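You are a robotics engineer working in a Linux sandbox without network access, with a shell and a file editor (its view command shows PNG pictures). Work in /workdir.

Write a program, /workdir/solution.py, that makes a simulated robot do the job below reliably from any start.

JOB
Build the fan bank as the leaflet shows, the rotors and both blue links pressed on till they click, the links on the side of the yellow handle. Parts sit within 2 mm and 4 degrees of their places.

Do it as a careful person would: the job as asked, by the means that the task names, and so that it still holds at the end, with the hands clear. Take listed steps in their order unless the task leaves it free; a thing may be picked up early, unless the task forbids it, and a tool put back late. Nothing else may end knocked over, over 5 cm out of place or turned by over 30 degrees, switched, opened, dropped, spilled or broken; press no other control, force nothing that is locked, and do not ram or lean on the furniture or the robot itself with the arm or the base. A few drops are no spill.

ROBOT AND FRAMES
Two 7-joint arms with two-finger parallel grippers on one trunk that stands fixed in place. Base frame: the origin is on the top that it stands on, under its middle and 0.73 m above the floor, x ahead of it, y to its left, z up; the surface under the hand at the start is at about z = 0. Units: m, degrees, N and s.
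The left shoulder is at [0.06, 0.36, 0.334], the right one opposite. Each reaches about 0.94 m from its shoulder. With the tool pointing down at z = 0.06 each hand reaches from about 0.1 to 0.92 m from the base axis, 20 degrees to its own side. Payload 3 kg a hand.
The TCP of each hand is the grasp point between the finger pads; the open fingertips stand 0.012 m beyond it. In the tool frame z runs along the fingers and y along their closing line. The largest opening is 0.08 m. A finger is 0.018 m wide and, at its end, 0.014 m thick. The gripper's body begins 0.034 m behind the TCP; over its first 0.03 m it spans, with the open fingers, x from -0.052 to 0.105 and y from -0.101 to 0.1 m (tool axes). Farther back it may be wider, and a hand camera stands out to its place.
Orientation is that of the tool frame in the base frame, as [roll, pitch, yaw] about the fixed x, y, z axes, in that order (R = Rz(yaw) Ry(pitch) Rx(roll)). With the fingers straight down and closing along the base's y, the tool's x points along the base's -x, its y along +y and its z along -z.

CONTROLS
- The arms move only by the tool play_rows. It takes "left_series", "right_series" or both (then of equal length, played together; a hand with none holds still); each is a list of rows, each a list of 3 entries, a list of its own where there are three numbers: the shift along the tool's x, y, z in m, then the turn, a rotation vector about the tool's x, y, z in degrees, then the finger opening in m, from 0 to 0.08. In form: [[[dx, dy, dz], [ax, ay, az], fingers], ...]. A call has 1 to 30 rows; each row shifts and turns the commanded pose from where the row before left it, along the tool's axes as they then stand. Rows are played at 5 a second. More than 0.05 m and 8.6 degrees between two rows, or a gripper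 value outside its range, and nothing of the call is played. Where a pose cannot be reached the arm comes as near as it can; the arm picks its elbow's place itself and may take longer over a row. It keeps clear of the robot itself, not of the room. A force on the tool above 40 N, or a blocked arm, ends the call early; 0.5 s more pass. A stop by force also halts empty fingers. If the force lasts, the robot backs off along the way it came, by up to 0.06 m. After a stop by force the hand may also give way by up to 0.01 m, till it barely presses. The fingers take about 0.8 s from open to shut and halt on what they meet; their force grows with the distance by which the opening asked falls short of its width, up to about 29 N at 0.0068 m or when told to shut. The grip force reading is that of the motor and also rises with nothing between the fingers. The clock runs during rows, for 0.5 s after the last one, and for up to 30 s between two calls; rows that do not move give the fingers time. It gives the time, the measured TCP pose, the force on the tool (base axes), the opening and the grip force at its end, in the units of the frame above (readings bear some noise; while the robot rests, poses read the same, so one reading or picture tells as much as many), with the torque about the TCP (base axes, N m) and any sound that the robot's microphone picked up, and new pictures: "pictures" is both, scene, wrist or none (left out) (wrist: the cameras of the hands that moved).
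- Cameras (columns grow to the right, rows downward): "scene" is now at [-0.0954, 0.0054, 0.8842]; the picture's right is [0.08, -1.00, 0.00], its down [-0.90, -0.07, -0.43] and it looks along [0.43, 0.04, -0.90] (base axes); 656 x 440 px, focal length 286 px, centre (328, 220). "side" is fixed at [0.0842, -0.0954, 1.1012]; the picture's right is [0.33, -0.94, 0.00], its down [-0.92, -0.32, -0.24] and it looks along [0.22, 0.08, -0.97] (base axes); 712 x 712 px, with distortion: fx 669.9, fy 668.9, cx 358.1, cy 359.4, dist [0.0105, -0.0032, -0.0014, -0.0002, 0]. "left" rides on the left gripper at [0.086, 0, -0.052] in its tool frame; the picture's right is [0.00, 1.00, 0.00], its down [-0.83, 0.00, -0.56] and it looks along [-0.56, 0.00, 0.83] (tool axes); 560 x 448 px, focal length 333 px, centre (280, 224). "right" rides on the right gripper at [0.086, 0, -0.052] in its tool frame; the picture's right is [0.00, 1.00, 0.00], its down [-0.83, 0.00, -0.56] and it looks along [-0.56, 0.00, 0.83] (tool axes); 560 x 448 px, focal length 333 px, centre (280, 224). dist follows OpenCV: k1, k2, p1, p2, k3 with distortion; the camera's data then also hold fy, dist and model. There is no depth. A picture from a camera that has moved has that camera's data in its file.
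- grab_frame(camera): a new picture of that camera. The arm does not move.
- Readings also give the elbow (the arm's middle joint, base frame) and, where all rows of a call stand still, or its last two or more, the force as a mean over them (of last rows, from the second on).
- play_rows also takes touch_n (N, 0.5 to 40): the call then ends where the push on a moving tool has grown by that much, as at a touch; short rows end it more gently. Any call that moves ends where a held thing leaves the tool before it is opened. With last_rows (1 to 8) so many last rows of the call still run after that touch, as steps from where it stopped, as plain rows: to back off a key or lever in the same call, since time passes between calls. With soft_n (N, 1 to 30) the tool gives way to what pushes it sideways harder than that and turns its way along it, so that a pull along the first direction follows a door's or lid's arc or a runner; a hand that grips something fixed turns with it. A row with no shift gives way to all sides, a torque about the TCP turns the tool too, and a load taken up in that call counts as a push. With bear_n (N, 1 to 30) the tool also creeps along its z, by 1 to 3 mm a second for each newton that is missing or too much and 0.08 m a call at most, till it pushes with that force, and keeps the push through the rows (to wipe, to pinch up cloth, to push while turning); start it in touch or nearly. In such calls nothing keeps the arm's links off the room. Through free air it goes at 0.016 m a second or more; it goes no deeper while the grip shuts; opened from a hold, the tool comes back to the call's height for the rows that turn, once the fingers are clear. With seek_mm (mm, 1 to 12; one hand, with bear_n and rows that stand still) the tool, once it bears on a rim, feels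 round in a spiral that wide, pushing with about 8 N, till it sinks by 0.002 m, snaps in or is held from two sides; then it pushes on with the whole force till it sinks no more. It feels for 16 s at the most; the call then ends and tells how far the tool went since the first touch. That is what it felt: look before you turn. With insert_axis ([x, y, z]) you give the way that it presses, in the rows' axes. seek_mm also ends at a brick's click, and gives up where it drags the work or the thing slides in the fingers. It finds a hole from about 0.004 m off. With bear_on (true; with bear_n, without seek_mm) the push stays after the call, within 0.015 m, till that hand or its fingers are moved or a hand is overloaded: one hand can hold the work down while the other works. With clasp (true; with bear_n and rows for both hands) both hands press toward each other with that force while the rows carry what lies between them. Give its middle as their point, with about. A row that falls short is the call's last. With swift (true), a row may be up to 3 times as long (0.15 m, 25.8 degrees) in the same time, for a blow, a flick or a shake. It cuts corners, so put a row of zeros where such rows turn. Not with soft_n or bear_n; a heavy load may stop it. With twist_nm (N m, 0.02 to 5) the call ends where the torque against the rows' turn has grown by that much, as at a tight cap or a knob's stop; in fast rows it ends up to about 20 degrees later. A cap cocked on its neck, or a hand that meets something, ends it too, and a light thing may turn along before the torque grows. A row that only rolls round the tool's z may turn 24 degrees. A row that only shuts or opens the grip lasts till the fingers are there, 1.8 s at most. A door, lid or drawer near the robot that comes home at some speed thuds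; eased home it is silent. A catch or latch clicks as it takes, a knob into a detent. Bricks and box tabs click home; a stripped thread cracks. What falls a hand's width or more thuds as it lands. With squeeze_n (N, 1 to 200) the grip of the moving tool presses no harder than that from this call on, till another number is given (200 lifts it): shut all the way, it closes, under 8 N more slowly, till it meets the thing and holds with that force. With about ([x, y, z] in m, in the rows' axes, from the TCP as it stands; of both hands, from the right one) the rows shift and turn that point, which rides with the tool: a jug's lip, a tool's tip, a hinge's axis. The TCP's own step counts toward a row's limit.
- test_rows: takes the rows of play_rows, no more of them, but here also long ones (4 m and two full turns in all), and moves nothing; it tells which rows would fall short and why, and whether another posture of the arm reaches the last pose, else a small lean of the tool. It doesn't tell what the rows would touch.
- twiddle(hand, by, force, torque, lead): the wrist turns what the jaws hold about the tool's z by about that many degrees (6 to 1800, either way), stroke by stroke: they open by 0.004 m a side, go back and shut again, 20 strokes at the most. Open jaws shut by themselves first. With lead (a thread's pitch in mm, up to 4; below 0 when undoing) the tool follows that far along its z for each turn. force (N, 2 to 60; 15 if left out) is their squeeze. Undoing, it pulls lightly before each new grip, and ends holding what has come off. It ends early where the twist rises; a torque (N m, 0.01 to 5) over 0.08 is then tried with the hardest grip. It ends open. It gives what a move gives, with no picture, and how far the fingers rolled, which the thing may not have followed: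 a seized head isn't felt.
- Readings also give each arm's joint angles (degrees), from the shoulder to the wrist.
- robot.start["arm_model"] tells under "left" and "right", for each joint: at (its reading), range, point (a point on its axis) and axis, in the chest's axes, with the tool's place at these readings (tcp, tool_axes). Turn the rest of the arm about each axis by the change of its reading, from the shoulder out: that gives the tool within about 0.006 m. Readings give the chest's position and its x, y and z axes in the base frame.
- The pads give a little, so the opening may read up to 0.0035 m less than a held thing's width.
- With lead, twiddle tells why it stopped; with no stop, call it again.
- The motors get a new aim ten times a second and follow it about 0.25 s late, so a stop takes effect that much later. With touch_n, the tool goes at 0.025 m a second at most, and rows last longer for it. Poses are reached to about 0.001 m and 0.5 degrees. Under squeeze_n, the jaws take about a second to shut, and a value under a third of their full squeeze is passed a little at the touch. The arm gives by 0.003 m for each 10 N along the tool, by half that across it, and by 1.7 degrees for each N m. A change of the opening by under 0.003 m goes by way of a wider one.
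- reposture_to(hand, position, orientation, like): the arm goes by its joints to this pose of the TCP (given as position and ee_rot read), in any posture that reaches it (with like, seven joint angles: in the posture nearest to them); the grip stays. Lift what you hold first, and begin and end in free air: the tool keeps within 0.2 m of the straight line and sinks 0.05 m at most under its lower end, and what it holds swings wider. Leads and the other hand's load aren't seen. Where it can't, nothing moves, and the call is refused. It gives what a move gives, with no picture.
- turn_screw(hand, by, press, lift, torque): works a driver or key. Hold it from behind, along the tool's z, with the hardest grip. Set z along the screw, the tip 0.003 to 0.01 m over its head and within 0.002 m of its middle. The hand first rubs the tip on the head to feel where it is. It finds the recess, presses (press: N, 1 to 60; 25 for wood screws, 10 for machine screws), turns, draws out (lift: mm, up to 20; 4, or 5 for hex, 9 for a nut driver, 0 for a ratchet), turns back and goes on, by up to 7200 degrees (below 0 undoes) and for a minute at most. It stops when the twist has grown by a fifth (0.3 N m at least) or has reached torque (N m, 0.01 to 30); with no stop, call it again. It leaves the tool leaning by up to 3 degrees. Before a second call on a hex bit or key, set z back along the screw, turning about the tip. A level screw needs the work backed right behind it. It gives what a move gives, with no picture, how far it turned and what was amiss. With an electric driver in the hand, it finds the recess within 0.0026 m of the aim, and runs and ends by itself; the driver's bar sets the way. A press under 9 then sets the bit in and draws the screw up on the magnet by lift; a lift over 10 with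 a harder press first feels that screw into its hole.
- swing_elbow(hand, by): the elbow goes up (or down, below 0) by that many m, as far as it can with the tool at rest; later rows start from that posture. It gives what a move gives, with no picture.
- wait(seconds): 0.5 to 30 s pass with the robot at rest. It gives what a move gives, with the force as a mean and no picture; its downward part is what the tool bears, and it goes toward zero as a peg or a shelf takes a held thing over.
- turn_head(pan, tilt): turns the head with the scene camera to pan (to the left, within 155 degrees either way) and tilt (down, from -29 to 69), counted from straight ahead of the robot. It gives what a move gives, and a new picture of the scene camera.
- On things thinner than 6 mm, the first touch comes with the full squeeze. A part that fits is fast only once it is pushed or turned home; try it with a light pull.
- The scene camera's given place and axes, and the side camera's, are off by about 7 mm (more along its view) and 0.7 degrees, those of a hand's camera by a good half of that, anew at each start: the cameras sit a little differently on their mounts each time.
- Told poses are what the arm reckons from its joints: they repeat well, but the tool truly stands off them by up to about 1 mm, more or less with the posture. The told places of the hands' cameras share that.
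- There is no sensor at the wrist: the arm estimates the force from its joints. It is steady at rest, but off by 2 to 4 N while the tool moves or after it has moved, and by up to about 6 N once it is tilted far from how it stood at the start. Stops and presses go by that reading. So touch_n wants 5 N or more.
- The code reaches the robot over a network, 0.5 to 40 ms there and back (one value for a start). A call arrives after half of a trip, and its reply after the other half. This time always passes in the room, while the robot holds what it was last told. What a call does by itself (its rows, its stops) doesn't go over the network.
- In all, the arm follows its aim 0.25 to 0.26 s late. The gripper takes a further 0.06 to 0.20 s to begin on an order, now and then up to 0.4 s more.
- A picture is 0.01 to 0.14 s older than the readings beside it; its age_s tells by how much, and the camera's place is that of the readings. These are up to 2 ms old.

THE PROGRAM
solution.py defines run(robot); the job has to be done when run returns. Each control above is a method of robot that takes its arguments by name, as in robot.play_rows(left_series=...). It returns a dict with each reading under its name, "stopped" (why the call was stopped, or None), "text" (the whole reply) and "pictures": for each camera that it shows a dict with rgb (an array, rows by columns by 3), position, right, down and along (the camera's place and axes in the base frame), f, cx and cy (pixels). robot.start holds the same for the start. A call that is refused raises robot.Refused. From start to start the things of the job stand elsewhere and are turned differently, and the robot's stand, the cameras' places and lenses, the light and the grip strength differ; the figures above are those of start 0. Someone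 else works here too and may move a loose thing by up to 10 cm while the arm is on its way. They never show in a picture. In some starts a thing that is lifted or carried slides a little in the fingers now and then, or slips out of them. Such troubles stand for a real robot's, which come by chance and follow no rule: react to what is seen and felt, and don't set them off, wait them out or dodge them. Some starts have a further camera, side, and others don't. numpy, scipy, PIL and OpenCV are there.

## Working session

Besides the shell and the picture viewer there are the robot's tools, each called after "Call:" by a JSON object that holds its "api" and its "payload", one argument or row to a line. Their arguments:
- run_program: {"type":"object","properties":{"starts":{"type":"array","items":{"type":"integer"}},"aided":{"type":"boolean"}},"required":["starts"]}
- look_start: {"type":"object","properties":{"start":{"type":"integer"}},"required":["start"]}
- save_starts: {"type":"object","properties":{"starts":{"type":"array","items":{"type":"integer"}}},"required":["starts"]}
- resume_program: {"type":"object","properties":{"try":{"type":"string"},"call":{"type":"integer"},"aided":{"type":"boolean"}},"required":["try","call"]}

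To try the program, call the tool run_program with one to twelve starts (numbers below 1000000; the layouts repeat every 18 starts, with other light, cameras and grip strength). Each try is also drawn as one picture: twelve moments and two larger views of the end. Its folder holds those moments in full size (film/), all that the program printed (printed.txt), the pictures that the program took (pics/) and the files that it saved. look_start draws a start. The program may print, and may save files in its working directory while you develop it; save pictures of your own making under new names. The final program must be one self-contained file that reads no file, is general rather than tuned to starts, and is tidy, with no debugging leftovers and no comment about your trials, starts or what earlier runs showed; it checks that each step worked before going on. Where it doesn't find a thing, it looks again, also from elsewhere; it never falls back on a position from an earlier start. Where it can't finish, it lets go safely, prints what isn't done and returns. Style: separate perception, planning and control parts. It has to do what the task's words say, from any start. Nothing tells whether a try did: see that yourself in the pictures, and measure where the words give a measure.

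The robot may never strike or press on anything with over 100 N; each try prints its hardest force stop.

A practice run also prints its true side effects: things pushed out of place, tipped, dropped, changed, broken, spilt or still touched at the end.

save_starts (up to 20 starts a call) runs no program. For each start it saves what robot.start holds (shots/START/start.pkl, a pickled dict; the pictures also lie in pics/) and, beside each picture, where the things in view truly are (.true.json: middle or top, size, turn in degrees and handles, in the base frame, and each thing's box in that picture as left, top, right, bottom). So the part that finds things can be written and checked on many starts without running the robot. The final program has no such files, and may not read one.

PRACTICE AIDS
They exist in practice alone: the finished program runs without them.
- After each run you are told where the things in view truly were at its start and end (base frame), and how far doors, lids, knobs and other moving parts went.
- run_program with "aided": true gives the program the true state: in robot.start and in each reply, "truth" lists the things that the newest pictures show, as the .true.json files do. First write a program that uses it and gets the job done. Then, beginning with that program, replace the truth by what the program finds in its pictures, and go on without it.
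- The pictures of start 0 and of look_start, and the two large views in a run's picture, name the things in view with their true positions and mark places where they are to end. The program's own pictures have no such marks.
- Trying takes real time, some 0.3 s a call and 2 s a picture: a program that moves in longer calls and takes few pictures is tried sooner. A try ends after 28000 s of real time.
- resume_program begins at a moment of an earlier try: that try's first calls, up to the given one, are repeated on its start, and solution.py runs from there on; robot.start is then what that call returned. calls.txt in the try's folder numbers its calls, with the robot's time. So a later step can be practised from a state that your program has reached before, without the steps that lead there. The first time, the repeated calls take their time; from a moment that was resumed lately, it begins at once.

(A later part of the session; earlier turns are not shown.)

Call:
{"api": "run_program", "payload": {
  "starts": [500,501,502,503,504,505,506,507,508,509,510,511],
  "aided": true
}}

```text
start 500: the program ran to its end; ended at 1194 s after 892 calls; force stops 0; side effects: none; picture: runs/021_start500/film.png
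truly, at the start (base frame, m): dust filter middle [0.446, -0.115, 0.032], turned -90.0 degrees; fan housing middle [0.416, 0.239, 0.027], turned -151.0 degrees; fan housing middle [0.197, 0.275, 0.024], turned -143.0 degrees; fan housing middle [0.463, 0.105, 0.027], turned -176.0 degrees; pink rotor middle [0.28, -0.34, 0.024], turned -90.0 degrees; pink rotor middle [0.28, -0.46, 0.024], turned -90.0 degrees; pink rotor middle [0.405, -0.45, 0.024], turned -90.0 degrees; blue link middle [0.356, -0.369, 0.019], turned -17.0 degrees; blue link middle [0.496, -0.371, 0.019], turned 100.0 degrees; fan leaflet middle [0.628, -0.09, 0.133], turned -90.0 degrees; teal work board middle [0.36, -0.115, 0.012], turned -90.0 degrees; fan carrier middle [0.296, -0.115, 0.024], turned -90.0 degrees
truly, at the end (base frame, m): dust filter middle [0.295, -0.116, 0.028], turned -90.0 degrees; fan housing middle [0.301, -0.115, 0.035], turned -180.0 degrees; fan housing middle [0.3, -0.021, 0.035], turned 90.0 degrees; fan housing middle [0.301, -0.209, 0.035], turned 90.0 degrees; pink rotor middle [0.301, -0.209, 0.036], turned -60.0 degrees; pink rotor middle [0.301, -0.115, 0.036], turned -30.0 degrees; pink rotor middle [0.3, -0.021, 0.036], turned -29.0 degrees; blue link middle [0.472, -0.179, 0.019], turned -3.0 degrees; blue link middle [0.259, -0.162, 0.05], turned -90.0 degrees
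[330] the link is not where it was seen
[351] the link slipped out of the fingers
[453] dropped on purpose
[462] there is no way to take the link
[573] dropped on purpose
[633] the link slipped out of the fingers
[730] dropped on purpose
[853] there is no way to take the link
[859] there is no way to take the link
[865] there is no way to take the link
[871] there is no way to take the link
[877] there is no way to take the link
[883] there is no way to take the link
[889] there is no way to take the link
[889] Stopping: stuck.
[892] Not done: 1 of 2 link not fitted.

start 501: the program ran to its end; ended at 681 s after 587 calls; force stops 0; side effects: none; picture: runs/021_start501/film.png
truly, at the start (base frame, m): dust filter middle [0.446, -0.015, 0.032], turned -90.0 degrees; fan housing middle [0.267, 0.268, 0.027], turned 85.0 degrees; fan housing middle [0.245, 0.39, 0.027], turned 169.0 degrees; fan housing middle [0.399, 0.211, 0.027], turned 96.0 degrees; pink rotor middle [0.28, -0.24, 0.024], turned -90.0 degrees; pink rotor middle [0.28, -0.36, 0.024], turned -90.0 degrees; pink rotor middle [0.405, -0.35, 0.024], turned -90.0 degrees; blue link middle [0.483, -0.328, 0.019], turned 66.0 degrees; blue link middle [0.348, -0.23, 0.019], turned 12.0 degrees; fan leaflet middle [0.63, -0.015, 0.133], turned -90.0 degrees; teal work board middle [0.36, -0.015, 0.012], turned -90.0 degrees; fan carrier middle [0.296, -0.015, 0.024], turned -90.0 degrees
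truly, at the end (base frame, m): dust filter middle [0.295, -0.014, 0.028], turned -90.0 degrees; fan housing middle [0.3, -0.015, 0.035], turned 0.0 degrees; fan housing middle [0.3, 0.08, 0.035], turned 90.0 degrees; fan housing middle [0.3, -0.109, 0.035], turned 0.0 degrees; pink rotor middle [0.3, -0.109, 0.036], turned -60.0 degrees; pink rotor middle [0.3, -0.014, 0.036], turned -30.0 degrees; pink rotor middle [0.3, 0.08, 0.036], turned -90.0 degrees; blue link middle [0.259, -0.062, 0.05], turned 90.0 degrees; blue link middle [0.281, 0.057, 0.041], turned 53.0 degrees
[339] dropped on purpose
[369] dropped on purpose
[433] dropped on purpose
[454] the link is not where it was seen
[548] the link is not where it was seen
[554] the link is not where it was seen
[560] the link is not where it was seen
[566] the link is not where it was seen
[572] the link is not where it was seen
[578] the link is not where it was seen
[584] the link is not where it was seen
[584] Stopping: stuck.
[587] Not done: 1 of 2 link not fitted.

start 502: the program ran to its end; ended at 683 s after 561 calls; force stops 0; side effects: none; picture: runs/021_start502/film.png
truly, at the start (base frame, m): dust filter middle [0.446, -0.015, 0.032], turned -90.0 degrees; fan housing middle [0.287, 0.238, 0.027], turned 71.0 degrees; fan housing middle [0.325, 0.403, 0.025], turned -105.0 degrees; fan housing middle [0.454, 0.25, 0.027], turned -12.0 degrees; pink rotor middle [0.28, -0.24, 0.024], turned -90.0 degrees; pink rotor middle [0.28, -0.36, 0.024], turned -90.0 degrees; pink rotor middle [0.405, -0.35, 0.024], turned -90.0 degrees; blue link middle [0.527, -0.33, 0.01], turned 151.0 degrees; blue link middle [0.503, -0.27, 0.019], turned -38.0 degrees; fan leaflet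 middle [0.63, -0.015, 0.133], turned -90.0 degrees; teal work board middle [0.36, -0.015, 0.012], turned -90.0 degrees; fan carrier middle [0.296, -0.015, 0.024], turned -90.0 degrees
truly, at the end (base frame, m): dust filter middle [0.295, -0.015, 0.028], turned -90.0 degrees; fan housing middle [0.3, -0.109, 0.035], turned 0.0 degrees; fan housing middle [0.3, 0.079, 0.035], turned 180.0 degrees; fan housing middle [0.3, -0.015, 0.035], turned 0.0 degrees; pink rotor middle [0.3, -0.109, 0.036], turned -60.0 degrees; pink rotor middle [0.3, -0.015, 0.036], turned -30.0 degrees; pink rotor middle [0.3, 0.079, 0.036], turned -76.0 degrees; blue link middle [0.527, -0.33, 0.01], turned 151.0 degrees; blue link middle [0.526, -0.201, 0.009], turned 59.0 degrees
[119] the housing slipped out of the fingers
[215] the housing slipped out of the fingers
[342] the rotor slipped out of the fingers
[410] the link slipped out of the fingers
[439] dropped on purpose
[510] dropped on purpose
[519] the link is not where it was seen
[527] the link is not where it was seen
[535] the link is not where it was seen
[543] the link is not where it was seen
[551] the link is not where it was seen
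[557] the link is not where it was seen
[557] Stopping: stuck.
[561] Not done: 2 of 2 link not fitted.

start 503: the program ran to its end; ended at 1245 s after 904 calls; force stops 0; side effects: none; picture: runs/021_start503/film.png
truly, at the start (base frame, m): dust filter middle [0.446, -0.115, 0.032], turned -90.0 degrees; fan housing middle [0.285, 0.113, 0.027], turned -90.0 degrees; fan housing middle [0.206, 0.284, 0.026], turned 103.0 degrees; fan housing middle [0.458, 0.209, 0.027], turned -85.0 degrees; pink rotor middle [0.28, -0.34, 0.024], turned -90.0 degrees; pink rotor middle [0.28, -0.46, 0.024], turned -90.0 degrees; pink rotor middle [0.405, -0.45, 0.024], turned -90.0 degrees; blue link middle [0.405, -0.281, 0.019], turned -4.0 degrees; blue link middle [0.406, -0.349, 0.019], turned -137.0 degrees; fan leaflet middle [0.626, -0.098, 0.133], turned -91.0 degrees; teal work board middle [0.36, -0.115, 0.012], turned -90.0 degrees; fan carrier middle [0.296, -0.115, 0.024], turned -90.0 degrees
truly, at the end (base frame, m): dust filter middle [0.295, -0.115, 0.028], turned -90.0 degrees; fan housing middle [0.3, -0.208, 0.035], turned -90.0 degrees; fan housing middle [0.3, -0.021, 0.035], turned 0.0 degrees; fan housing middle [0.301, -0.115, 0.035], turned 180.0 degrees; pink rotor middle [0.3, -0.208, 0.036], turned -60.0 degrees; pink rotor middle [0.301, -0.115, 0.036], turned -37.0 degrees; pink rotor middle [0.3, -0.021, 0.036], turned -30.0 degrees; blue link middle [0.328, -0.129, 0.037], turned 65.0 degrees; blue link middle [0.259, -0.162, 0.05], turned -90.0 degrees
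[113] the housing slipped out of the fingers
[442] dropped on purpose
[469] dropped on purpose
[491] the fingers did not get hold of the link
[528] the link slipped out of the fingers
[594] dropped on purpose
[602] the link is not where it was seen
[608] the link is not where it was seen
[654] the link is not where it was seen
[689] the link slipped out of the fingers
[865] the link is not where it was seen
[871] the link is not where it was seen
[877] the link is not where it was seen
[883] the link is not where it was seen
[889] the link is not where it was seen
[895] the link is not where it was seen
[901] the link is not where it was seen
[901] Stopping: stuck.
[904] Not done: 1 of 2 link not fitted.

start 504: the program ran to its end; ended at 1175 s after 962 calls; force stops 0; side effects: none; picture: runs/021_start504/film.png
truly, at the start (base frame, m): dust filter middle [0.446, -0.015, 0.032], turned -90.0 degrees; fan housing middle [0.192, 0.234, 0.023], turned 23.0 degrees; fan housing middle [0.351, 0.384, 0.027], turned -101.0 degrees; fan housing middle [0.383, 0.248, 0.027], turned -21.0 degrees; pink rotor middle [0.28, -0.24, 0.024], turned -90.0 degrees; pink rotor middle [0.28, -0.36, 0.024], turned -90.0 degrees; pink rotor middle [0.405, -0.35, 0.024], turned -90.0 degrees; blue link middle [0.442, -0.42, 0.019], turned 162.0 degrees; blue link middle [0.39, -0.203, 0.019], turned -150.0 degrees; fan leaflet middle [0.63, -0.015, 0.133], turned -90.0 degrees
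truly, at the end (base frame, m): dust filter middle [0.295, -0.016, 0.028], turned -90.0 degrees; fan housing middle [0.3, -0.11, 0.035], turned 90.0 degrees; fan housing middle [0.3, 0.079, 0.035], turned -90.0 degrees; fan housing middle [0.3, -0.016, 0.035], turned 0.0 degrees; pink rotor middle [0.3, -0.11, 0.036], turned -60.0 degrees; pink rotor middle [0.3, -0.016, 0.036], turned -60.0 degrees; pink rotor middle [0.3, 0.079, 0.036], turned -60.0 degrees; blue link middle [0.363, 0.018, 0.024], turned -89.0 degrees; blue link middle [0.259, -0.062, 0.05], turned 90.0 degrees
[384] dropped on purpose
[463] dropped on purpose
[563] dropped on purpose
[783] dropped on purpose
[805] dropped on purpose
[871] dropped on purpose
[886] the link has moved
[901] the link has moved
[912] the link is not where it was seen
[928] the link has moved
[943] the link has moved
[958] the link has moved
[958] Stopping: stuck.
[962] Not done: 1 of 2 link not fitted.

start 505: the program ran to its end; ended at 702 s after 542 calls; force stops 0; side effects: none; picture: runs/021_start505/film.png
truly, at the start (base frame, m): dust filter middle [0.396, -0.165, 0.032], turned -90.0 degrees; fan housing middle [0.177, 0.103, 0.027], turned 101.0 degrees; fan housing middle [0.168, 0.246, 0.027], turned -33.0 degrees; fan housing middle [0.412, 0.19, 0.027], turned 59.0 degrees; pink rotor middle [0.23, -0.39, 0.024], turned -90.0 degrees; pink rotor middle [0.23, -0.51, 0.024], turned -90.0 degrees; pink rotor middle [0.355, -0.5, 0.024], turned -90.0 degrees; blue link middle [0.143, -0.19, 0.01], turned 138.0 degrees; blue link middle [0.448, -0.376, 0.019], turned 77.0 degrees; fan leaflet middle [0.58, -0.165, 0.133], turned -90.0 degrees; teal work board middle [0.31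, -0.165, 0.012], turned -90.0 degrees; fan carrier middle [0.246, -0.165, 0.024], turned -90.0 degrees
truly, at the end (base frame, m): dust filter middle [0.245, -0.165, 0.028], turned -90.0 degrees; fan housing middle [0.25, -0.259, 0.035], turned 180.0 degrees; fan housing middle [0.251, -0.071, 0.035], turned 0.0 degrees; fan housing middle [0.25, -0.165, 0.035], turned 0.0 degrees; pink rotor middle [0.25, -0.259, 0.036], turned -121.0 degrees; pink rotor middle [0.251, -0.071, 0.036], turned 172.0 degrees; pink rotor middle [0.25, -0.165, 0.036], turned -30.0 degrees; blue link middle [0.259, -0.231, 0.042], turned -180.0 degrees; blue link middle [0.535, -0.384, 0.006], turned 86.0 degrees
[249] the rotor is not where it was seen
[353] dropped on purpose
[382] dropped on purpose
[389] the link is not where it was seen
[395] the link is not where it was seen
[401] the link is not where it was seen
[407] the link is not where it was seen
[496] dropped on purpose
[508] there is no way to take the link
[514] there is no way to take the link
[520] there is no way to take the link
[526] there is no way to take the link
[532] there is no way to take the link
[538] there is no way to take the link
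[538] Stopping: stuck.
[542] Not done: 2 of 2 link not fitted.

start 506: the program ran to its end; ended at 928 s after 618 calls; force stops 0; side effects: none; picture: runs/021_start506/film.png
truly, at the start (base frame, m): dust filter middle [0.396, -0.065, 0.032], turned -90.0 degrees; fan housing middle [0.162, 0.172, 0.027], turned 130.0 degrees; fan housing middle [0.28, 0.366, 0.023], turned 43.0 degrees; fan housing middle [0.387, 0.178, 0.027], turned 95.0 degrees; pink rotor middle [0.23, -0.29, 0.024], turned -90.0 degrees; pink rotor middle [0.23, -0.41, 0.024], turned -90.0 degrees; pink rotor middle [0.355, -0.4, 0.024], turned -90.0 degrees; blue link middle [0.364, -0.242, 0.019], turned 50.0 degrees; fan leaflet middle [0.58, -0.065, 0.133], turned -90.0 degrees; teal work board middle [0.31, -0.065, 0.012], turned -90.0 degrees
truly, at the end (base frame, m): dust filter middle [0.244, -0.065, 0.028], turned -90.0 degrees; fan housing middle [0.25, -0.159, 0.035], turned 180.0 degrees; fan housing middle [0.25, 0.03, 0.035], turned 90.0 degrees; fan housing middle [0.25, -0.065, 0.035], turned 90.0 degrees; pink rotor middle [0.251, -0.159, 0.036], turned -60.0 degrees; pink rotor middle [0.25, -0.065, 0.036], turned 1.0 degrees; pink rotor middle [0.25, 0.03, 0.036], turned -60.0 degrees; blue link middle [0.102, -0.025, 0.005], turned -5.0 degrees
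[161] there is no way to take the housing
[353] dropped on purpose
[362] there is no way to take the link
[396] dropped on purpose
[465] dropped on purpose
[579] there is no way to take the link
[585] there is no way to take the link
[591] there is no way to take the link
[597] there is no way to take the link
[603] there is no way to take the link
[609] there is no way to take the link
[615] there is no way to take the link
[615] Stopping: stuck.
[618] Not done: 1 of 2 link not fitted.

start 507: the program ran to its end; ended at 1031 s after 838 calls; force stops 0; side effects: none; picture: runs/021_start507/film.png
truly, at the start (base frame, m): dust filter middle [0.449, -0.039, 0.032], turned 88.0 degrees; fan housing middle [0.285, 0.213, 0.027], turned -90.0 degrees; fan housing middle [0.314, 0.43, 0.02], turned -90.0 degrees; fan housing middle [0.476, 0.279, 0.027], turned -164.0 degrees; pink rotor middle [0.28, -0.24, 0.024], turned -90.0 degrees; pink rotor middle [0.28, -0.36, 0.024], turned -90.0 degrees; pink rotor middle [0.405, -0.35, 0.024], turned -90.0 degrees; blue link middle [0.504, -0.264, 0.019], turned -65.0 degrees; blue link middle [0.492, -0.307, 0.019], turned 94.0 degrees; fan leaflet middle [0.63, -0.015, 0.133], turned -90.0 degrees; teal work board middle [0.36, -0.015, 0.012], turned -90.0 degrees
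truly, at the end (base frame, m): dust filter middle [0.295, -0.015, 0.028], turned -90.0 degrees; fan housing middle [0.3, -0.109, 0.035], turned 180.0 degrees; fan housing middle [0.299, 0.079, 0.035], turned -180.0 degrees; fan housing middle [0.3, -0.014, 0.035], turned -180.0 degrees; pink rotor middle [0.3, -0.109, 0.036], turned -60.0 degrees; pink rotor middle [0.3, -0.014, 0.036], turned -30.0 degrees; pink rotor middle [0.3, 0.079, 0.036], turned -90.0 degrees; blue link middle [0.28, -0.046, 0.042], turned 145.0 degrees; blue link middle [0.259, -0.062, 0.05], turned 90.0 degrees
[379] dropped on purpose
[411] dropped on purpose
[486] dropped on purpose
[508] the fingers did not get hold of the link
[680] dropped on purpose
[734] the link is not where it was seen
[744] the link is not where it was seen
[789] the link is not where it was seen
[804] the link is not where it was seen
[820] the link is not where it was seen
[835] the link is not where it was seen
[835] Stopping: stuck.
[838] Not done: 1 of 2 link not fitted.

start 508: the program ran to its end; ended at 1122 s after 830 calls; force stops 0; side effects: none; picture: runs/021_start508/film.png
truly, at the start (base frame, m): dust filter middle [0.446, -0.115, 0.032], turned -90.0 degrees; fan housing middle [0.248, 0.121, 0.027], turned -166.0 degrees; fan housing middle [0.253, 0.244, 0.027], turned 175.0 degrees; fan housing middle [0.451, 0.161, 0.027], turned -11.0 degrees; pink rotor middle [0.28, -0.34, 0.024], turned -90.0 degrees; pink rotor middle [0.28, -0.46, 0.024], turned -90.0 degrees; pink rotor middle [0.405, -0.45, 0.024], turned -90.0 degrees; blue link middle [0.5, -0.299, 0.019], turned -117.0 degrees; blue link middle [0.36, -0.337, 0.019], turned 11.0 degrees; fan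 leaflet middle [0.63, -0.115, 0.133], turned -90.0 degrees; teal work board middle [0.36, -0.115, 0.012], turned -90.0 degrees; fan carrier middle [0.296, -0.115, 0.024], turned -90.0 degrees
truly, at the end (base frame, m): dust filter middle [0.294, -0.116, 0.028], turned -90.0 degrees; fan housing middle [0.301, -0.21, 0.035], turned -180.0 degrees; fan housing middle [0.3, -0.022, 0.035], turned -180.0 degrees; fan housing middle [0.3, -0.116, 0.035], turned 0.0 degrees; pink rotor middle [0.301, -0.21, 0.036], turned -60.0 degrees; pink rotor middle [0.3, -0.116, 0.036], turned -30.0 degrees; pink rotor middle [0.3, -0.021, 0.036], turned -30.0 degrees; blue link middle [0.259, -0.162, 0.05], turned 90.0 degrees; blue link middle [0.262, -0.023, 0.041], turned 94.0 degrees
[375] dropped on purpose
[447] dropped on purpose
[472] dropped on purpose
[648] the link is not where it was seen
[669] the link is not where it was seen
[680] the link is not where it was seen
[700] the link is not where it was seen
[725] the link is not where it was seen
[782] the link is not where it was seen
[827] the link is not where it was seen
[827] Stopping: stuck.
[830] Not done: 1 of 2 link not fitted.

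start 509: the program ran to its end; ended at 1284 s after 885 calls; force stops 0; side effects: none; picture: runs/021_start509/film.png
truly, at the start (base frame, m): dust filter middle [0.446, -0.115, 0.032], turned -90.0 degrees; fan housing middle [0.319, 0.104, 0.027], turned 12.0 degrees; fan housing middle [0.213, 0.259, 0.027], turned 116.0 degrees; fan housing middle [0.378, 0.228, 0.027], turned -103.0 degrees; pink rotor middle [0.28, -0.34, 0.024], turned -90.0 degrees; pink rotor middle [0.28, -0.46, 0.024], turned -90.0 degrees; pink rotor middle [0.405, -0.45, 0.024], turned -90.0 degrees; blue link middle [0.413, -0.293, 0.019], turned -144.0 degrees; blue link middle [0.505, -0.425, 0.019], turned -147.0 degrees; fan leaflet middle [0.63, -0.115, 0.133], turned -90.0 degrees; teal work board middle [0.36, -0.115, 0.012], turned -90.0 degrees; fan carrier middle [0.296, -0.115, 0.024], turned -90.0 degrees
truly, at the end (base frame, m): dust filter middle [0.295, -0.115, 0.028], turned -90.0 degrees; fan housing middle [0.3, -0.208, 0.035], turned 0.0 degrees; fan housing middle [0.301, -0.021, 0.035], turned 90.0 degrees; fan housing middle [0.301, -0.115, 0.035], turned 180.0 degrees; pink rotor middle [0.301, -0.208, 0.036], turned -61.0 degrees; pink rotor middle [0.301, -0.115, 0.036], turned -34.0 degrees; pink rotor middle [0.301, -0.021, 0.036], turned -1.0 degrees; blue link middle [0.695, -0.386, 0.005], turned 164.0 degrees; blue link middle [0.259, -0.162, 0.05], turned 90.0 degrees
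[78] the dust filter slipped out of the fingers
[99] the dust filter slipped out of the fingers
[133] the housing is not where it was seen
[183] the housing slipped out of the fingers
[467] dropped on purpose
[491] the link slipped out of the fingers
[560] dropped on purpose
[597] the link slipped out of the fingers
[619] dropped on purpose
[644] the fingers did not get hold of the link
[659] there is no way to take the link
[663] there is no way to take the link
[718] the fingers did not get hold of the link
[825] the right arm did not get through: refused: it found no way there; nothing moved
[849] there is no way to take the link
[858] there is no way to take the link
[862] there is no way to take the link
[868] there is no way to take the link
[873] there is no way to take the link
[877] there is no way to take the link
[881] there is no way to take the link
[881] Stopping: stuck.
[885] Not done: 1 of 2 link not fitted.

start 510: the program ran to its end; ended at 1460 s after 1034 calls; force stops 1, the hardest at 40 N; side effects: none; picture: runs/021_start510/film.png
truly, at the start (base frame, m): dust filter middle [0.446, -0.115, 0.032], turned -90.0 degrees; fan housing middle [0.187, 0.109, 0.022], turned 8.0 degrees; fan housing middle [0.197, 0.241, 0.024], turned -100.0 degrees; fan housing middle [0.335, 0.127, 0.027], turned 89.0 degrees; pink rotor middle [0.28, -0.34, 0.024], turned -90.0 degrees; pink rotor middle [0.28, -0.46, 0.024], turned -90.0 degrees; pink rotor middle [0.405, -0.45, 0.024], turned -90.0 degrees; blue link middle [0.214, -0.168, 0.019], turned 74.0 degrees; blue link middle [0.345, -0.538, 0.005], turned 0.0 degrees; fan leaflet middle [0.626, -0.104, 0.133], turned -89.0 degrees; teal work board middle [0.36,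 -0.115, 0.012], turned -90.0 degrees; fan carrier middle [0.296, -0.115, 0.024], turned -90.0 degrees
truly, at the end (base frame, m): dust filter middle [0.295, -0.116, 0.028], turned -90.0 degrees; fan housing middle [0.301, -0.209, 0.035], turned 0.0 degrees; fan housing middle [0.3, -0.021, 0.035], turned -180.0 degrees; fan housing middle [0.301, -0.115, 0.035], turned 90.0 degrees; pink rotor middle [0.301, -0.209, 0.036], turned -60.0 degrees; pink rotor middle [0.301, -0.114, 0.036], turned -30.0 degrees; pink rotor middle [0.3, -0.021, 0.036], turned -31.0 degrees; blue link middle [0.259, -0.162, 0.05], turned 90.0 degrees; blue link middle [0.286, -0.237, 0.04], turned -72.0 degrees
[339] the link is not where it was seen
[459] dropped on purpose
[571] dropped on purpose
[655] dropped on purpose
[908] the link is not where it was seen
[989] dropped on purpose
[995] the link is not where it was seen
[1001] the link is not where it was seen
[1007] the link is not where it was seen
[1019] the link is not where it was seen
[1025] the link is not where it was seen
[1031] the link is not where it was seen
[1031] Stopping: stuck.
[1034] Not done: 1 of 2 link not fitted.

start 511: the program ran to its end; ended at 1087 s after 889 calls; force stops 0; side effects: none; picture: runs/021_start511/film.png
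truly, at the start (base frame, m): dust filter middle [0.446, 0.035, 0.032], turned -90.0 degrees; fan housing middle [0.285, 0.263, 0.027], turned -90.0 degrees; fan housing middle [0.306, 0.469, 0.022], turned 85.0 degrees; fan housing middle [0.471, 0.334, 0.027], turned -167.0 degrees; pink rotor middle [0.28, -0.19, 0.024], turned -90.0 degrees; pink rotor middle [0.28, -0.31, 0.024], turned -90.0 degrees; pink rotor middle [0.405, -0.3, 0.024], turned -90.0 degrees; blue link middle [0.411, -0.155, 0.019], turned -117.0 degrees; blue link middle [0.477, -0.278, 0.019], turned 150.0 degrees; fan leaflet middle [0.63, 0.035, 0.133], turned -90.0 degrees; teal work board middle [0.36, 0.035, 0.012], turned -90.0 degrees; fan carrier middle [0.296, 0.035, 0.024], turned -90.0 degrees
truly, at the end (base frame, m): dust filter middle [0.294, 0.035, 0.028], turned -90.0 degrees; fan housing middle [0.299, -0.059, 0.035], turned -90.0 degrees; fan housing middle [0.299, 0.129, 0.035], turned 0.0 degrees; fan housing middle [0.3, 0.035, 0.035], turned 180.0 degrees; pink rotor middle [0.299, -0.059, 0.036], turned -60.0 degrees; pink rotor middle [0.3, 0.035, 0.036], turned -31.0 degrees; pink rotor middle [0.299, 0.129, 0.036], turned -30.0 degrees; blue link middle [0.258, -0.012, 0.05], turned -90.0 degrees; blue link middle [0.292, -0.023, 0.041], turned -167.0 degrees
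[362] the link slipped out of the fingers
[393] dropped on purpose
[454] dropped on purpose
[482] dropped on purpose
[543] the link slipped out of the fingers
[577] the link slipped out of the fingers
[800] dropped on purpose
[830] dropped on purpose
[837] the link is not where it was seen
[847] the link is not where it was seen
[862] the link is not where it was seen
[874] the link is not where it was seen
[880] the link is not where it was seen
[886] the link is not where it was seen
[886] Stopping: stuck.
[889] Not done: 1 of 2 link not fitted.
```

```bash
cd /workdir; wc -l dev/p*.py; cat build.sh; ls runs | tail -30
```

```text
   200 dev/p1_base.py
   167 dev/p2_parts.py
   246 dev/p3_edges.py
   380 dev/p4_find.py
   117 dev/p5_arm.py
   432 dev/p6_plan.py
   183 dev/p7_control.py
   394 dev/p8_job.py
  2119 total
#!/bin/sh
# build.sh extra-files... : the modules, then the given dev files, into solution.py
cd /workdir/dev
{ for f in p1_base p2_parts p3_edges p4_find p5_arm p6_plan p7_control "$@"; do cat $f.py; printf '\n\n'; done; } | sed -e :a -e '/^\n*$/{$d;N;ba' -e '}' > ../solution.py
python -m py_compile ../solution.py
019_start306
019_start307
019_start308
019_start309
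019_start310
019_start311
020_start400
020_start401
020_start402
020_start403
020_start404
020_start405
020_start406
020_start407
020_start408
020_start409
020_start410
020_start411
021_start500
021_start501
021_start502
021_start503
021_start504
021_start505
021_start506
021_start507
021_start508
021_start509
021_start510
021_start511
```

```bash
cd /workdir; cat dev/p1_base.py dev/p2_parts.py
```

```text
"""Builds the fan bank of the leaflet with two arms: dust filter, three housings, three rotors, two links.

Perception fits the edges of part models to the hand cameras' pictures, which are calibrated on the carrier's pins.
Planning picks an arm, a grip and a posture for each move, and routes that keep clear of the room and the robot.
Control takes each part, measures it in the fingers against its seat, presses it home by feel and looks whether it
sits. A lying link is first stood up in a stand and gripped anew. After a trouble the bench is looked at afresh.
"""

import contextlib
import copy
import itertools

import cv2
import numpy as np
from scipy import ndimage
from scipy.spatial import ConvexHull
from scipy.spatial.transform import Rotation

MM = 0.001
X, Y, Z = np.eye(3)


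# ======================================================================================
# Geometry
# ======================================================================================

def unit(v):
    v = np.asarray(v, float)
    return v / np.maximum(np.linalg.norm(v, axis=-1, keepdims=True), 1e-12)


def dot(a, b):
    return np.sum(a * b, -1)


def apply(R, v):
    return np.einsum("...ij,...j->...i", R, v)


def spin(axis, angle):
    """Rotation matrices about a unit axis, for one angle or an array of angles in radians."""
    x, y, z = axis
    K = np.array([[0, -z, y], [z, 0, -x], [-y, x, 0]])
    a = np.asarray(angle, float)[..., None, None]
    return np.eye(3) + np.sin(a) * K + (1 - np.cos(a)) * (K @ K)


def turn(axis, degrees):
    return spin(axis, np.radians(degrees))


def wrap(degrees, period=360.0):
    return (degrees + period / 2) % period - period / 2


def heading(v):
    return np.degrees(np.arctan2(v[1], v[0]))


def angle_between(u, v):
    return np.degrees(np.arccos(np.clip(unit(u) @ unit(v), -1, 1)))


class Pose:
    """A rigid placement: position p and rotation matrix R."""

    def __init__(self, p=(0, 0, 0), R=None):
        self.p = np.array(p, float)
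        self.R = np.eye(3) if R is None else np.array(R, float)

    def __matmul__(self, other):
        return Pose(self.p + self.R @ other.p, self.R @ other.R)

    def __call__(self, points):
        return np.asarray(points, float) @ self.R.T + self.p

    def inv(self):
        return Pose(-self.R.T @ self.p, self.R.T)

    def shifted(self, by):
        return Pose(self.p + by, self.R)

    def raised(self, by):
        return self.shifted(by * Z)

    def nudged(self, step):
        """Shifted by step[:3] and turned about its own origin by the rotation vector step[3:]."""
        return Pose(self.p + step[:3], Rotation.from_rotvec(step[3:]).as_matrix() @ self.R)

    def step_to(self, other):
        return np.r_[other.p - self.p, Rotation.from_matrix(other.R @ self.R.T).as_rotvec()]

    def gap_to(self, other):
        """Distance in m and angle in degrees to another pose."""
        step = self.step_to(other)
        return np.linalg.norm(step[:3]), np.degrees(np.linalg.norm(step[3:]))

    @property
    def yaw(self):
        return heading(self.R[:, 0])

    @property
    def tilt(self):
        return angle_between(self.R[:, 2], Z)


def level(p, yaw=0.0):
    return Pose(p, turn(Z, yaw))


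def flattened(pose, z):
    return level((*pose.p[:2], z), pose.yaw)


def corners(xs, ys, zs):
    """Corners of a box whose bounds are given in mm."""
    return np.array(list(itertools.product(xs, ys, zs)), float) * MM


def bevelled(box, bevel):
    """Corners of a box whose edges are cut back by so many mm."""
    outer = np.array(box.bounds, float)
    inner = outer + [bevel, -bevel]
    return np.vstack([corners(*np.where(axis[:, None], outer, inner)) for axis in np.eye(3)])


def circle(radius, z, at=(0, 0), n=24):
    """Points of a level circle whose measures are given in mm."""
    a = np.arange(n) * 2 * np.pi / n
    return np.c_[at[0] + radius * np.cos(a), at[1] + radius * np.sin(a), np.full(n, z)] * MM


def lathe(profile, at=(0, 0), n=24):
    """Vertices of an upright solid of revolution; the profile lists (radius, z) in mm."""
    return np.vstack([circle(radius, z, at, n) for radius, z in profile])


class Solid:
    """A convex body, kept as its bounding planes."""

    def __init__(self, vertices):
        self.vertices = np.asarray(vertices, float)
        planes = np.unique(ConvexHull(self.vertices).equations.round(7), axis=0)
        self.normals, self.offsets = planes[:, :3], planes[:, 3]

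    def distance(self, points):
        """A lower bound of each point's distance, below zero inside."""
        return (points @ self.normals.T + self.offsets).max(-1)

    def hides(self, eye, points, margin):
        """Whether the sight line from the eye to each point passes through the body, grown by the margin."""
        start = self.normals @ eye + self.offsets - margin
        rate = (points - eye) @ self.normals.T
        t = -start / np.where(np.abs(rate) < 1e-12, 1e-12, rate)
        enter = np.where(rate < 0, t, -np.inf).max(1)
        leave = np.where(rate >= 0, t, np.inf).min(1)
        return (enter < leave) & (enter < 1) & (leave > 0)


class Box:
    """A box with bounds in mm along the axes of a pose, grown all round by a radius in mm."""

    def __init__(self, xs, ys, zs, radius=0.0, pose=Pose()):
        self.bounds, self.radius, self.pose = (xs, ys, zs), radius, pose

    def at(self, pose):
        return Box(*self.bounds, self.radius, pose @ self.pose)

    def corners(self):
        return self.pose(corners(*self.bounds))

    def lattice(self, spacing):
        """Points that fill the box, about that many mm apart."""
        rows = [np.linspace(*bounds, 1 + int(np.ceil(np.ptp(bounds) / spacing))) for bounds in self.bounds]
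        return self.pose(corners(*rows))


class Obstacles:
    """A set of boxes that tells how far points are from the nearest of them."""

    def __init__(self, boxes):
        self.boxes = boxes
        bounds = np.array([box.bounds for box in boxes], float) * MM
        self.axes = np.concatenate([box.pose.R for box in boxes], 1)
        self.middles = np.array([box.pose.p @ box.pose.R for box in boxes]) + bounds.mean(2)
        self.halves = np.ptp(bounds, axis=2) / 2
        self.radii = np.array([box.radius for box in boxes]) * MM

    def distances(self, points):
        beyond = np.abs((points @ self.axes).reshape(*points.shape[:-1], -1, 3) - self.middles) - self.halves
        outside = np.sqrt((np.maximum(beyond, 0) ** 2).sum(-1))
        return outside + np.minimum(beyond.max(-1), 0) - self.radii

    def distance(self, points):
        return self.distances(points).min(-1)

    def around(self, point, reach):
        """Only the boxes that are at most so much farther from the point than the nearest one."""
        distances = self.distances(point)
        return Obstacles(list(itertools.compress(self.boxes, distances < distances.min() + reach)))
# ======================================================================================
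# The kit and the bench. Measures are in mm, in each thing's own frame.
# ======================================================================================

PITCH = 94.0                     # from one fan to the next
HOLE = 41.25                     # from a fan's middle to its corner holes, along x and y
SLOTS = (-PITCH, 0.0, PITCH)
HOLES = [(x, y) for x in (-HOLE, HOLE) for y in (-HOLE, HOLE)]
PINS = [(x, slot + y) for slot in SLOTS for x, y in HOLES]

# The board's frame lies in the middle of its top, with x away from the robot.
BOARD_TOP = 14.0
BOARD = Box((-150, 150), (-410, 410), (-BOARD_TOP, 0))
RAILS = [Box((28, 150), (y - 6, y + 6), (0, 9)) for y in (-85, 85)]
STANDS = [level(np.array([105, y, 8]) * MM, 90) for y in (-195, -245)]
STAND = Box((-13, 13), (-8, 8), (-8, 0))
CARRIER_ON_BOARD = Pose(np.array([-60, 0, 5]) * MM)
LEAFLET_ON_BOARD = Pose(np.array([175, 0, -BOARD_TOP]) * MM)
TABLE = Box((-430, 390), (-620, 620), (-100, -BOARD_TOP))
WALLS = [Box((390, 900), (-2000, 2000), (-500, 2000)), Box((-2000, 2000), (-1200, -620), (-500, 2000))]

# The leaflet's frame lies in the middle of its front foot, from which it leans back.
LEAFLET = Box((0, 170), (-210, 210), (0, 305), pose=Pose(R=turn(Y, 30)))

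# The carrier's frame lies on its plate in the middle of the pins, with x toward its lip.
CARRIER = [Box((-62, 54), (-152, 152), (-5, 0)), Box((39, 54), (-152, 152), (0, 15)),
           Box((-43.3, -39), (-138, 138), (0, 14.5))]

FINGER_REACH = 12.0              # of the fingertips beyond the tool's point
FINGER_HALF = 9.0


def tool_turn(yaw, lean=0.0):
    """The tool pointing down, leant about its closing line (above 0 lifts the camera) and turned about z."""
    return turn(Z, yaw) @ turn(Y, lean) @ np.diag([-1.0, 1.0, -1.0])


def grip_at(x, y, floor, yaw, lean):
    """The tool over the point x, y of a part, with the lowest edge of its fingertips at the height floor."""
    depth = FINGER_REACH * np.cos(np.radians(lean)) + FINGER_HALF * abs(np.sin(np.radians(lean)))
    return Pose(np.array([x, y, floor + depth]) * MM, tool_turn(yaw, lean))


class Kind:
    """One kind of loose part.

    boxes is its bulk. The fingers meet it over the point grip, down to the height given third, where it is
    width wide, come at it with that opening and carry it with squeeze newtons. grip_yaws are the tool's turns
    that hold it, and turns those about its own z that leave it the same. seats are its places on the carrier,
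    the last entry mm of the way to them are guided by pins or a hub, and clicks tells whether it snaps in there.
    """

    def __init__(self, name, boxes, grip, width, opening, squeeze, grip_yaws, turns, seats, entry, clicks):
        self.name, self.boxes, self.grip, self.grip_yaws, self.turns = name, boxes, grip, grip_yaws, turns
        self.squeeze = squeeze
        self.width, self.opening, self.entry, self.clicks = width * MM, opening * MM, entry * MM, clicks
        self.seats = [level(np.array(seat[:3]) * MM, seat[3]) for seat in seats]
        self.radius = 0.7 * np.linalg.norm(self.points()[:, :2], axis=1).max() / MM

    def points(self):
        return np.vstack([box.corners() for box in self.boxes])


ALL_ROUND = tuple(range(0, 360, 30))

# Its frame lies on the plate in the middle of the holes, with x away from the handle.
FILTER = Kind("dust filter", [Box((-48, 48), (-144, 144), (-3, 0)), Box((-60, -48), (-25, 25), (-3, 15))],
              grip=(-54, 0, 2.5), width=50, opening=64, squeeze=200, grip_yaws=(0, 180), turns=(0,),
              seats=[(0, 0, 3, 0)], entry=14.5, clicks=False)

# Its frame lies in the middle of its top. It is held by the hub.
HOUSING = Kind("housing", [Box((-46, 46), (-46, 46), (-25, 0))],
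               grip=(0, 0, -19.5), width=24, opening=37, squeeze=200, grip_yaws=ALL_ROUND, turns=(0, 90, 180, 270),
               seats=[(0, slot, 28, 0) for slot in SLOTS], entry=11.5, clicks=False)

# Its frame lies in the middle of its label.
ROTOR = Kind("rotor", [Box((-16, 16), (-16, 16), (-20, 0))]
             + [Box((-38, 38), (-17, 17), (-20, -8), pose=level((0, 0, 0), yaw)) for yaw in range(0, 180, 45)],
             grip=(0, 0, -6.8), width=32, opening=45, squeeze=12, grip_yaws=ALL_ROUND, turns=ALL_ROUND,
             seats=[(0, slot, 27, 0) for slot in SLOTS], entry=21, clicks=True)

# Its frame lies between the roots of its pins, with x along their row and z away from their tips.
LINK_PIN = 5.75
LINK = Kind("link", [Box((-13, 13), (-4.5, 4.5), (0, 13)), Box((-7.4, 7.4), (-1.6, 1.6), (-7, 0))],
            grip=(0, 0, 2.5), width=26, opening=37, squeeze=8, grip_yaws=(90, 270), turns=(0, 180),
            seats=[(-HOLE, y, 28, 90) for y in (-PITCH / 2, PITCH / 2)], entry=7, clicks=True)

KINDS = (FILTER, HOUSING, ROTOR, LINK)


class Part:
    """A part as last seen."""

    def __init__(self, kind, pose):
        self.kind, self.pose = kind, pose

    def boxes(self):
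        return [box.at(self.pose) for box in self.kind.boxes]

    def is_like(self, other):
        """Whether both are sightings of the same part."""
        return self.kind is other.kind and self.pose.gap_to(other.pose)[0] < min(0.6 * self.kind.width, 0.02)

    def shift_to(self, pose):
        """How far the part's body moves at most on going to a pose in which it would look as in this one."""
        points = self.kind.boxes[0].corners()
        turns = [heading(pose.R.T @ self.pose.R[:, 0])] if self.kind is ROTOR else self.kind.turns
        return min(np.linalg.norm(pose(level((0, 0, 0), yaw)(points)) - self.pose(points), axis=1).max()
                   for yaw in turns)


class Bench:
    """What is known of the bench: where its fixtures and the loose parts are, and which seats are filled."""

    def __init__(self, board, leaflet_on_board):
        self.leaflet_on_board = flattened(leaflet_on_board, -BOARD_TOP * MM)
        self.board = flattened(board, BOARD_TOP * MM)
        self.carrier = self.board @ CARRIER_ON_BOARD
        self.loose = []
        self.fitted = []             # the kind and the index of each filled seat

    def note_carrier(self, pose):
        self.carrier = flattened(pose, self.carrier.p[2])

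    @property
    def leaflet(self):
        return self.board @ self.leaflet_on_board

    def seat(self, kind, index):
        return self.carrier @ kind.seats[index]

    def open_seats(self, kind):
        return [index for index in range(len(kind.seats)) if (kind, index) not in self.fitted]

    def loose_of(self, kind):
        return [part for part in self.loose if part.kind is kind]

    def fitted_parts(self):
        return [Part(kind, self.seat(kind, index)) for kind, index in self.fitted]

    def large_things(self):
        return [box.at(self.board) for box in WALLS] + [LEAFLET.at(self.leaflet)]

    def fixtures(self):
        on_board = (TABLE, BOARD, *RAILS, *(STAND.at(stand) for stand in STANDS))
        return [box.at(self.board) for box in on_board] + [box.at(self.carrier) for box in CARRIER]

    def supports(self):
        """All that a part may rest on."""
        return Obstacles(self.fixtures() + [box for part in self.fitted_parts() for box in part.boxes()])

    def small_things(self, but, within):
        """All that is on the table, but for one part and, if that is a fan's, the rest of the fan at a point."""
        boxes = self.fixtures() + [LEAFLET.at(self.leaflet)]
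        for part in self.loose + self.fitted_parts():
            same_fan = {part.kind, but.kind} <= {HOUSING, ROTOR} and np.linalg.norm((part.pose.p - within)[:2]) < 0.02
            if part is not but and not same_fan:
                boxes += part.boxes()
        return Obstacles(boxes)

    def floors_near(self, point, radius):
        """The heights of what a part with that radius in mm may rest on at this point."""
        heights = np.arange(70) * MM
        rings = np.linspace(0, radius, 2 + int(radius / 10))
        probes = point * [1, 1, 0] + np.vstack([circle(ring, 0, n=8) for ring in rings])
        inside = self.supports().distance(probes[:, None] + heights[:, None] * Z) < 0.5 * MM
        return np.unique((inside * heights).max(1))
```

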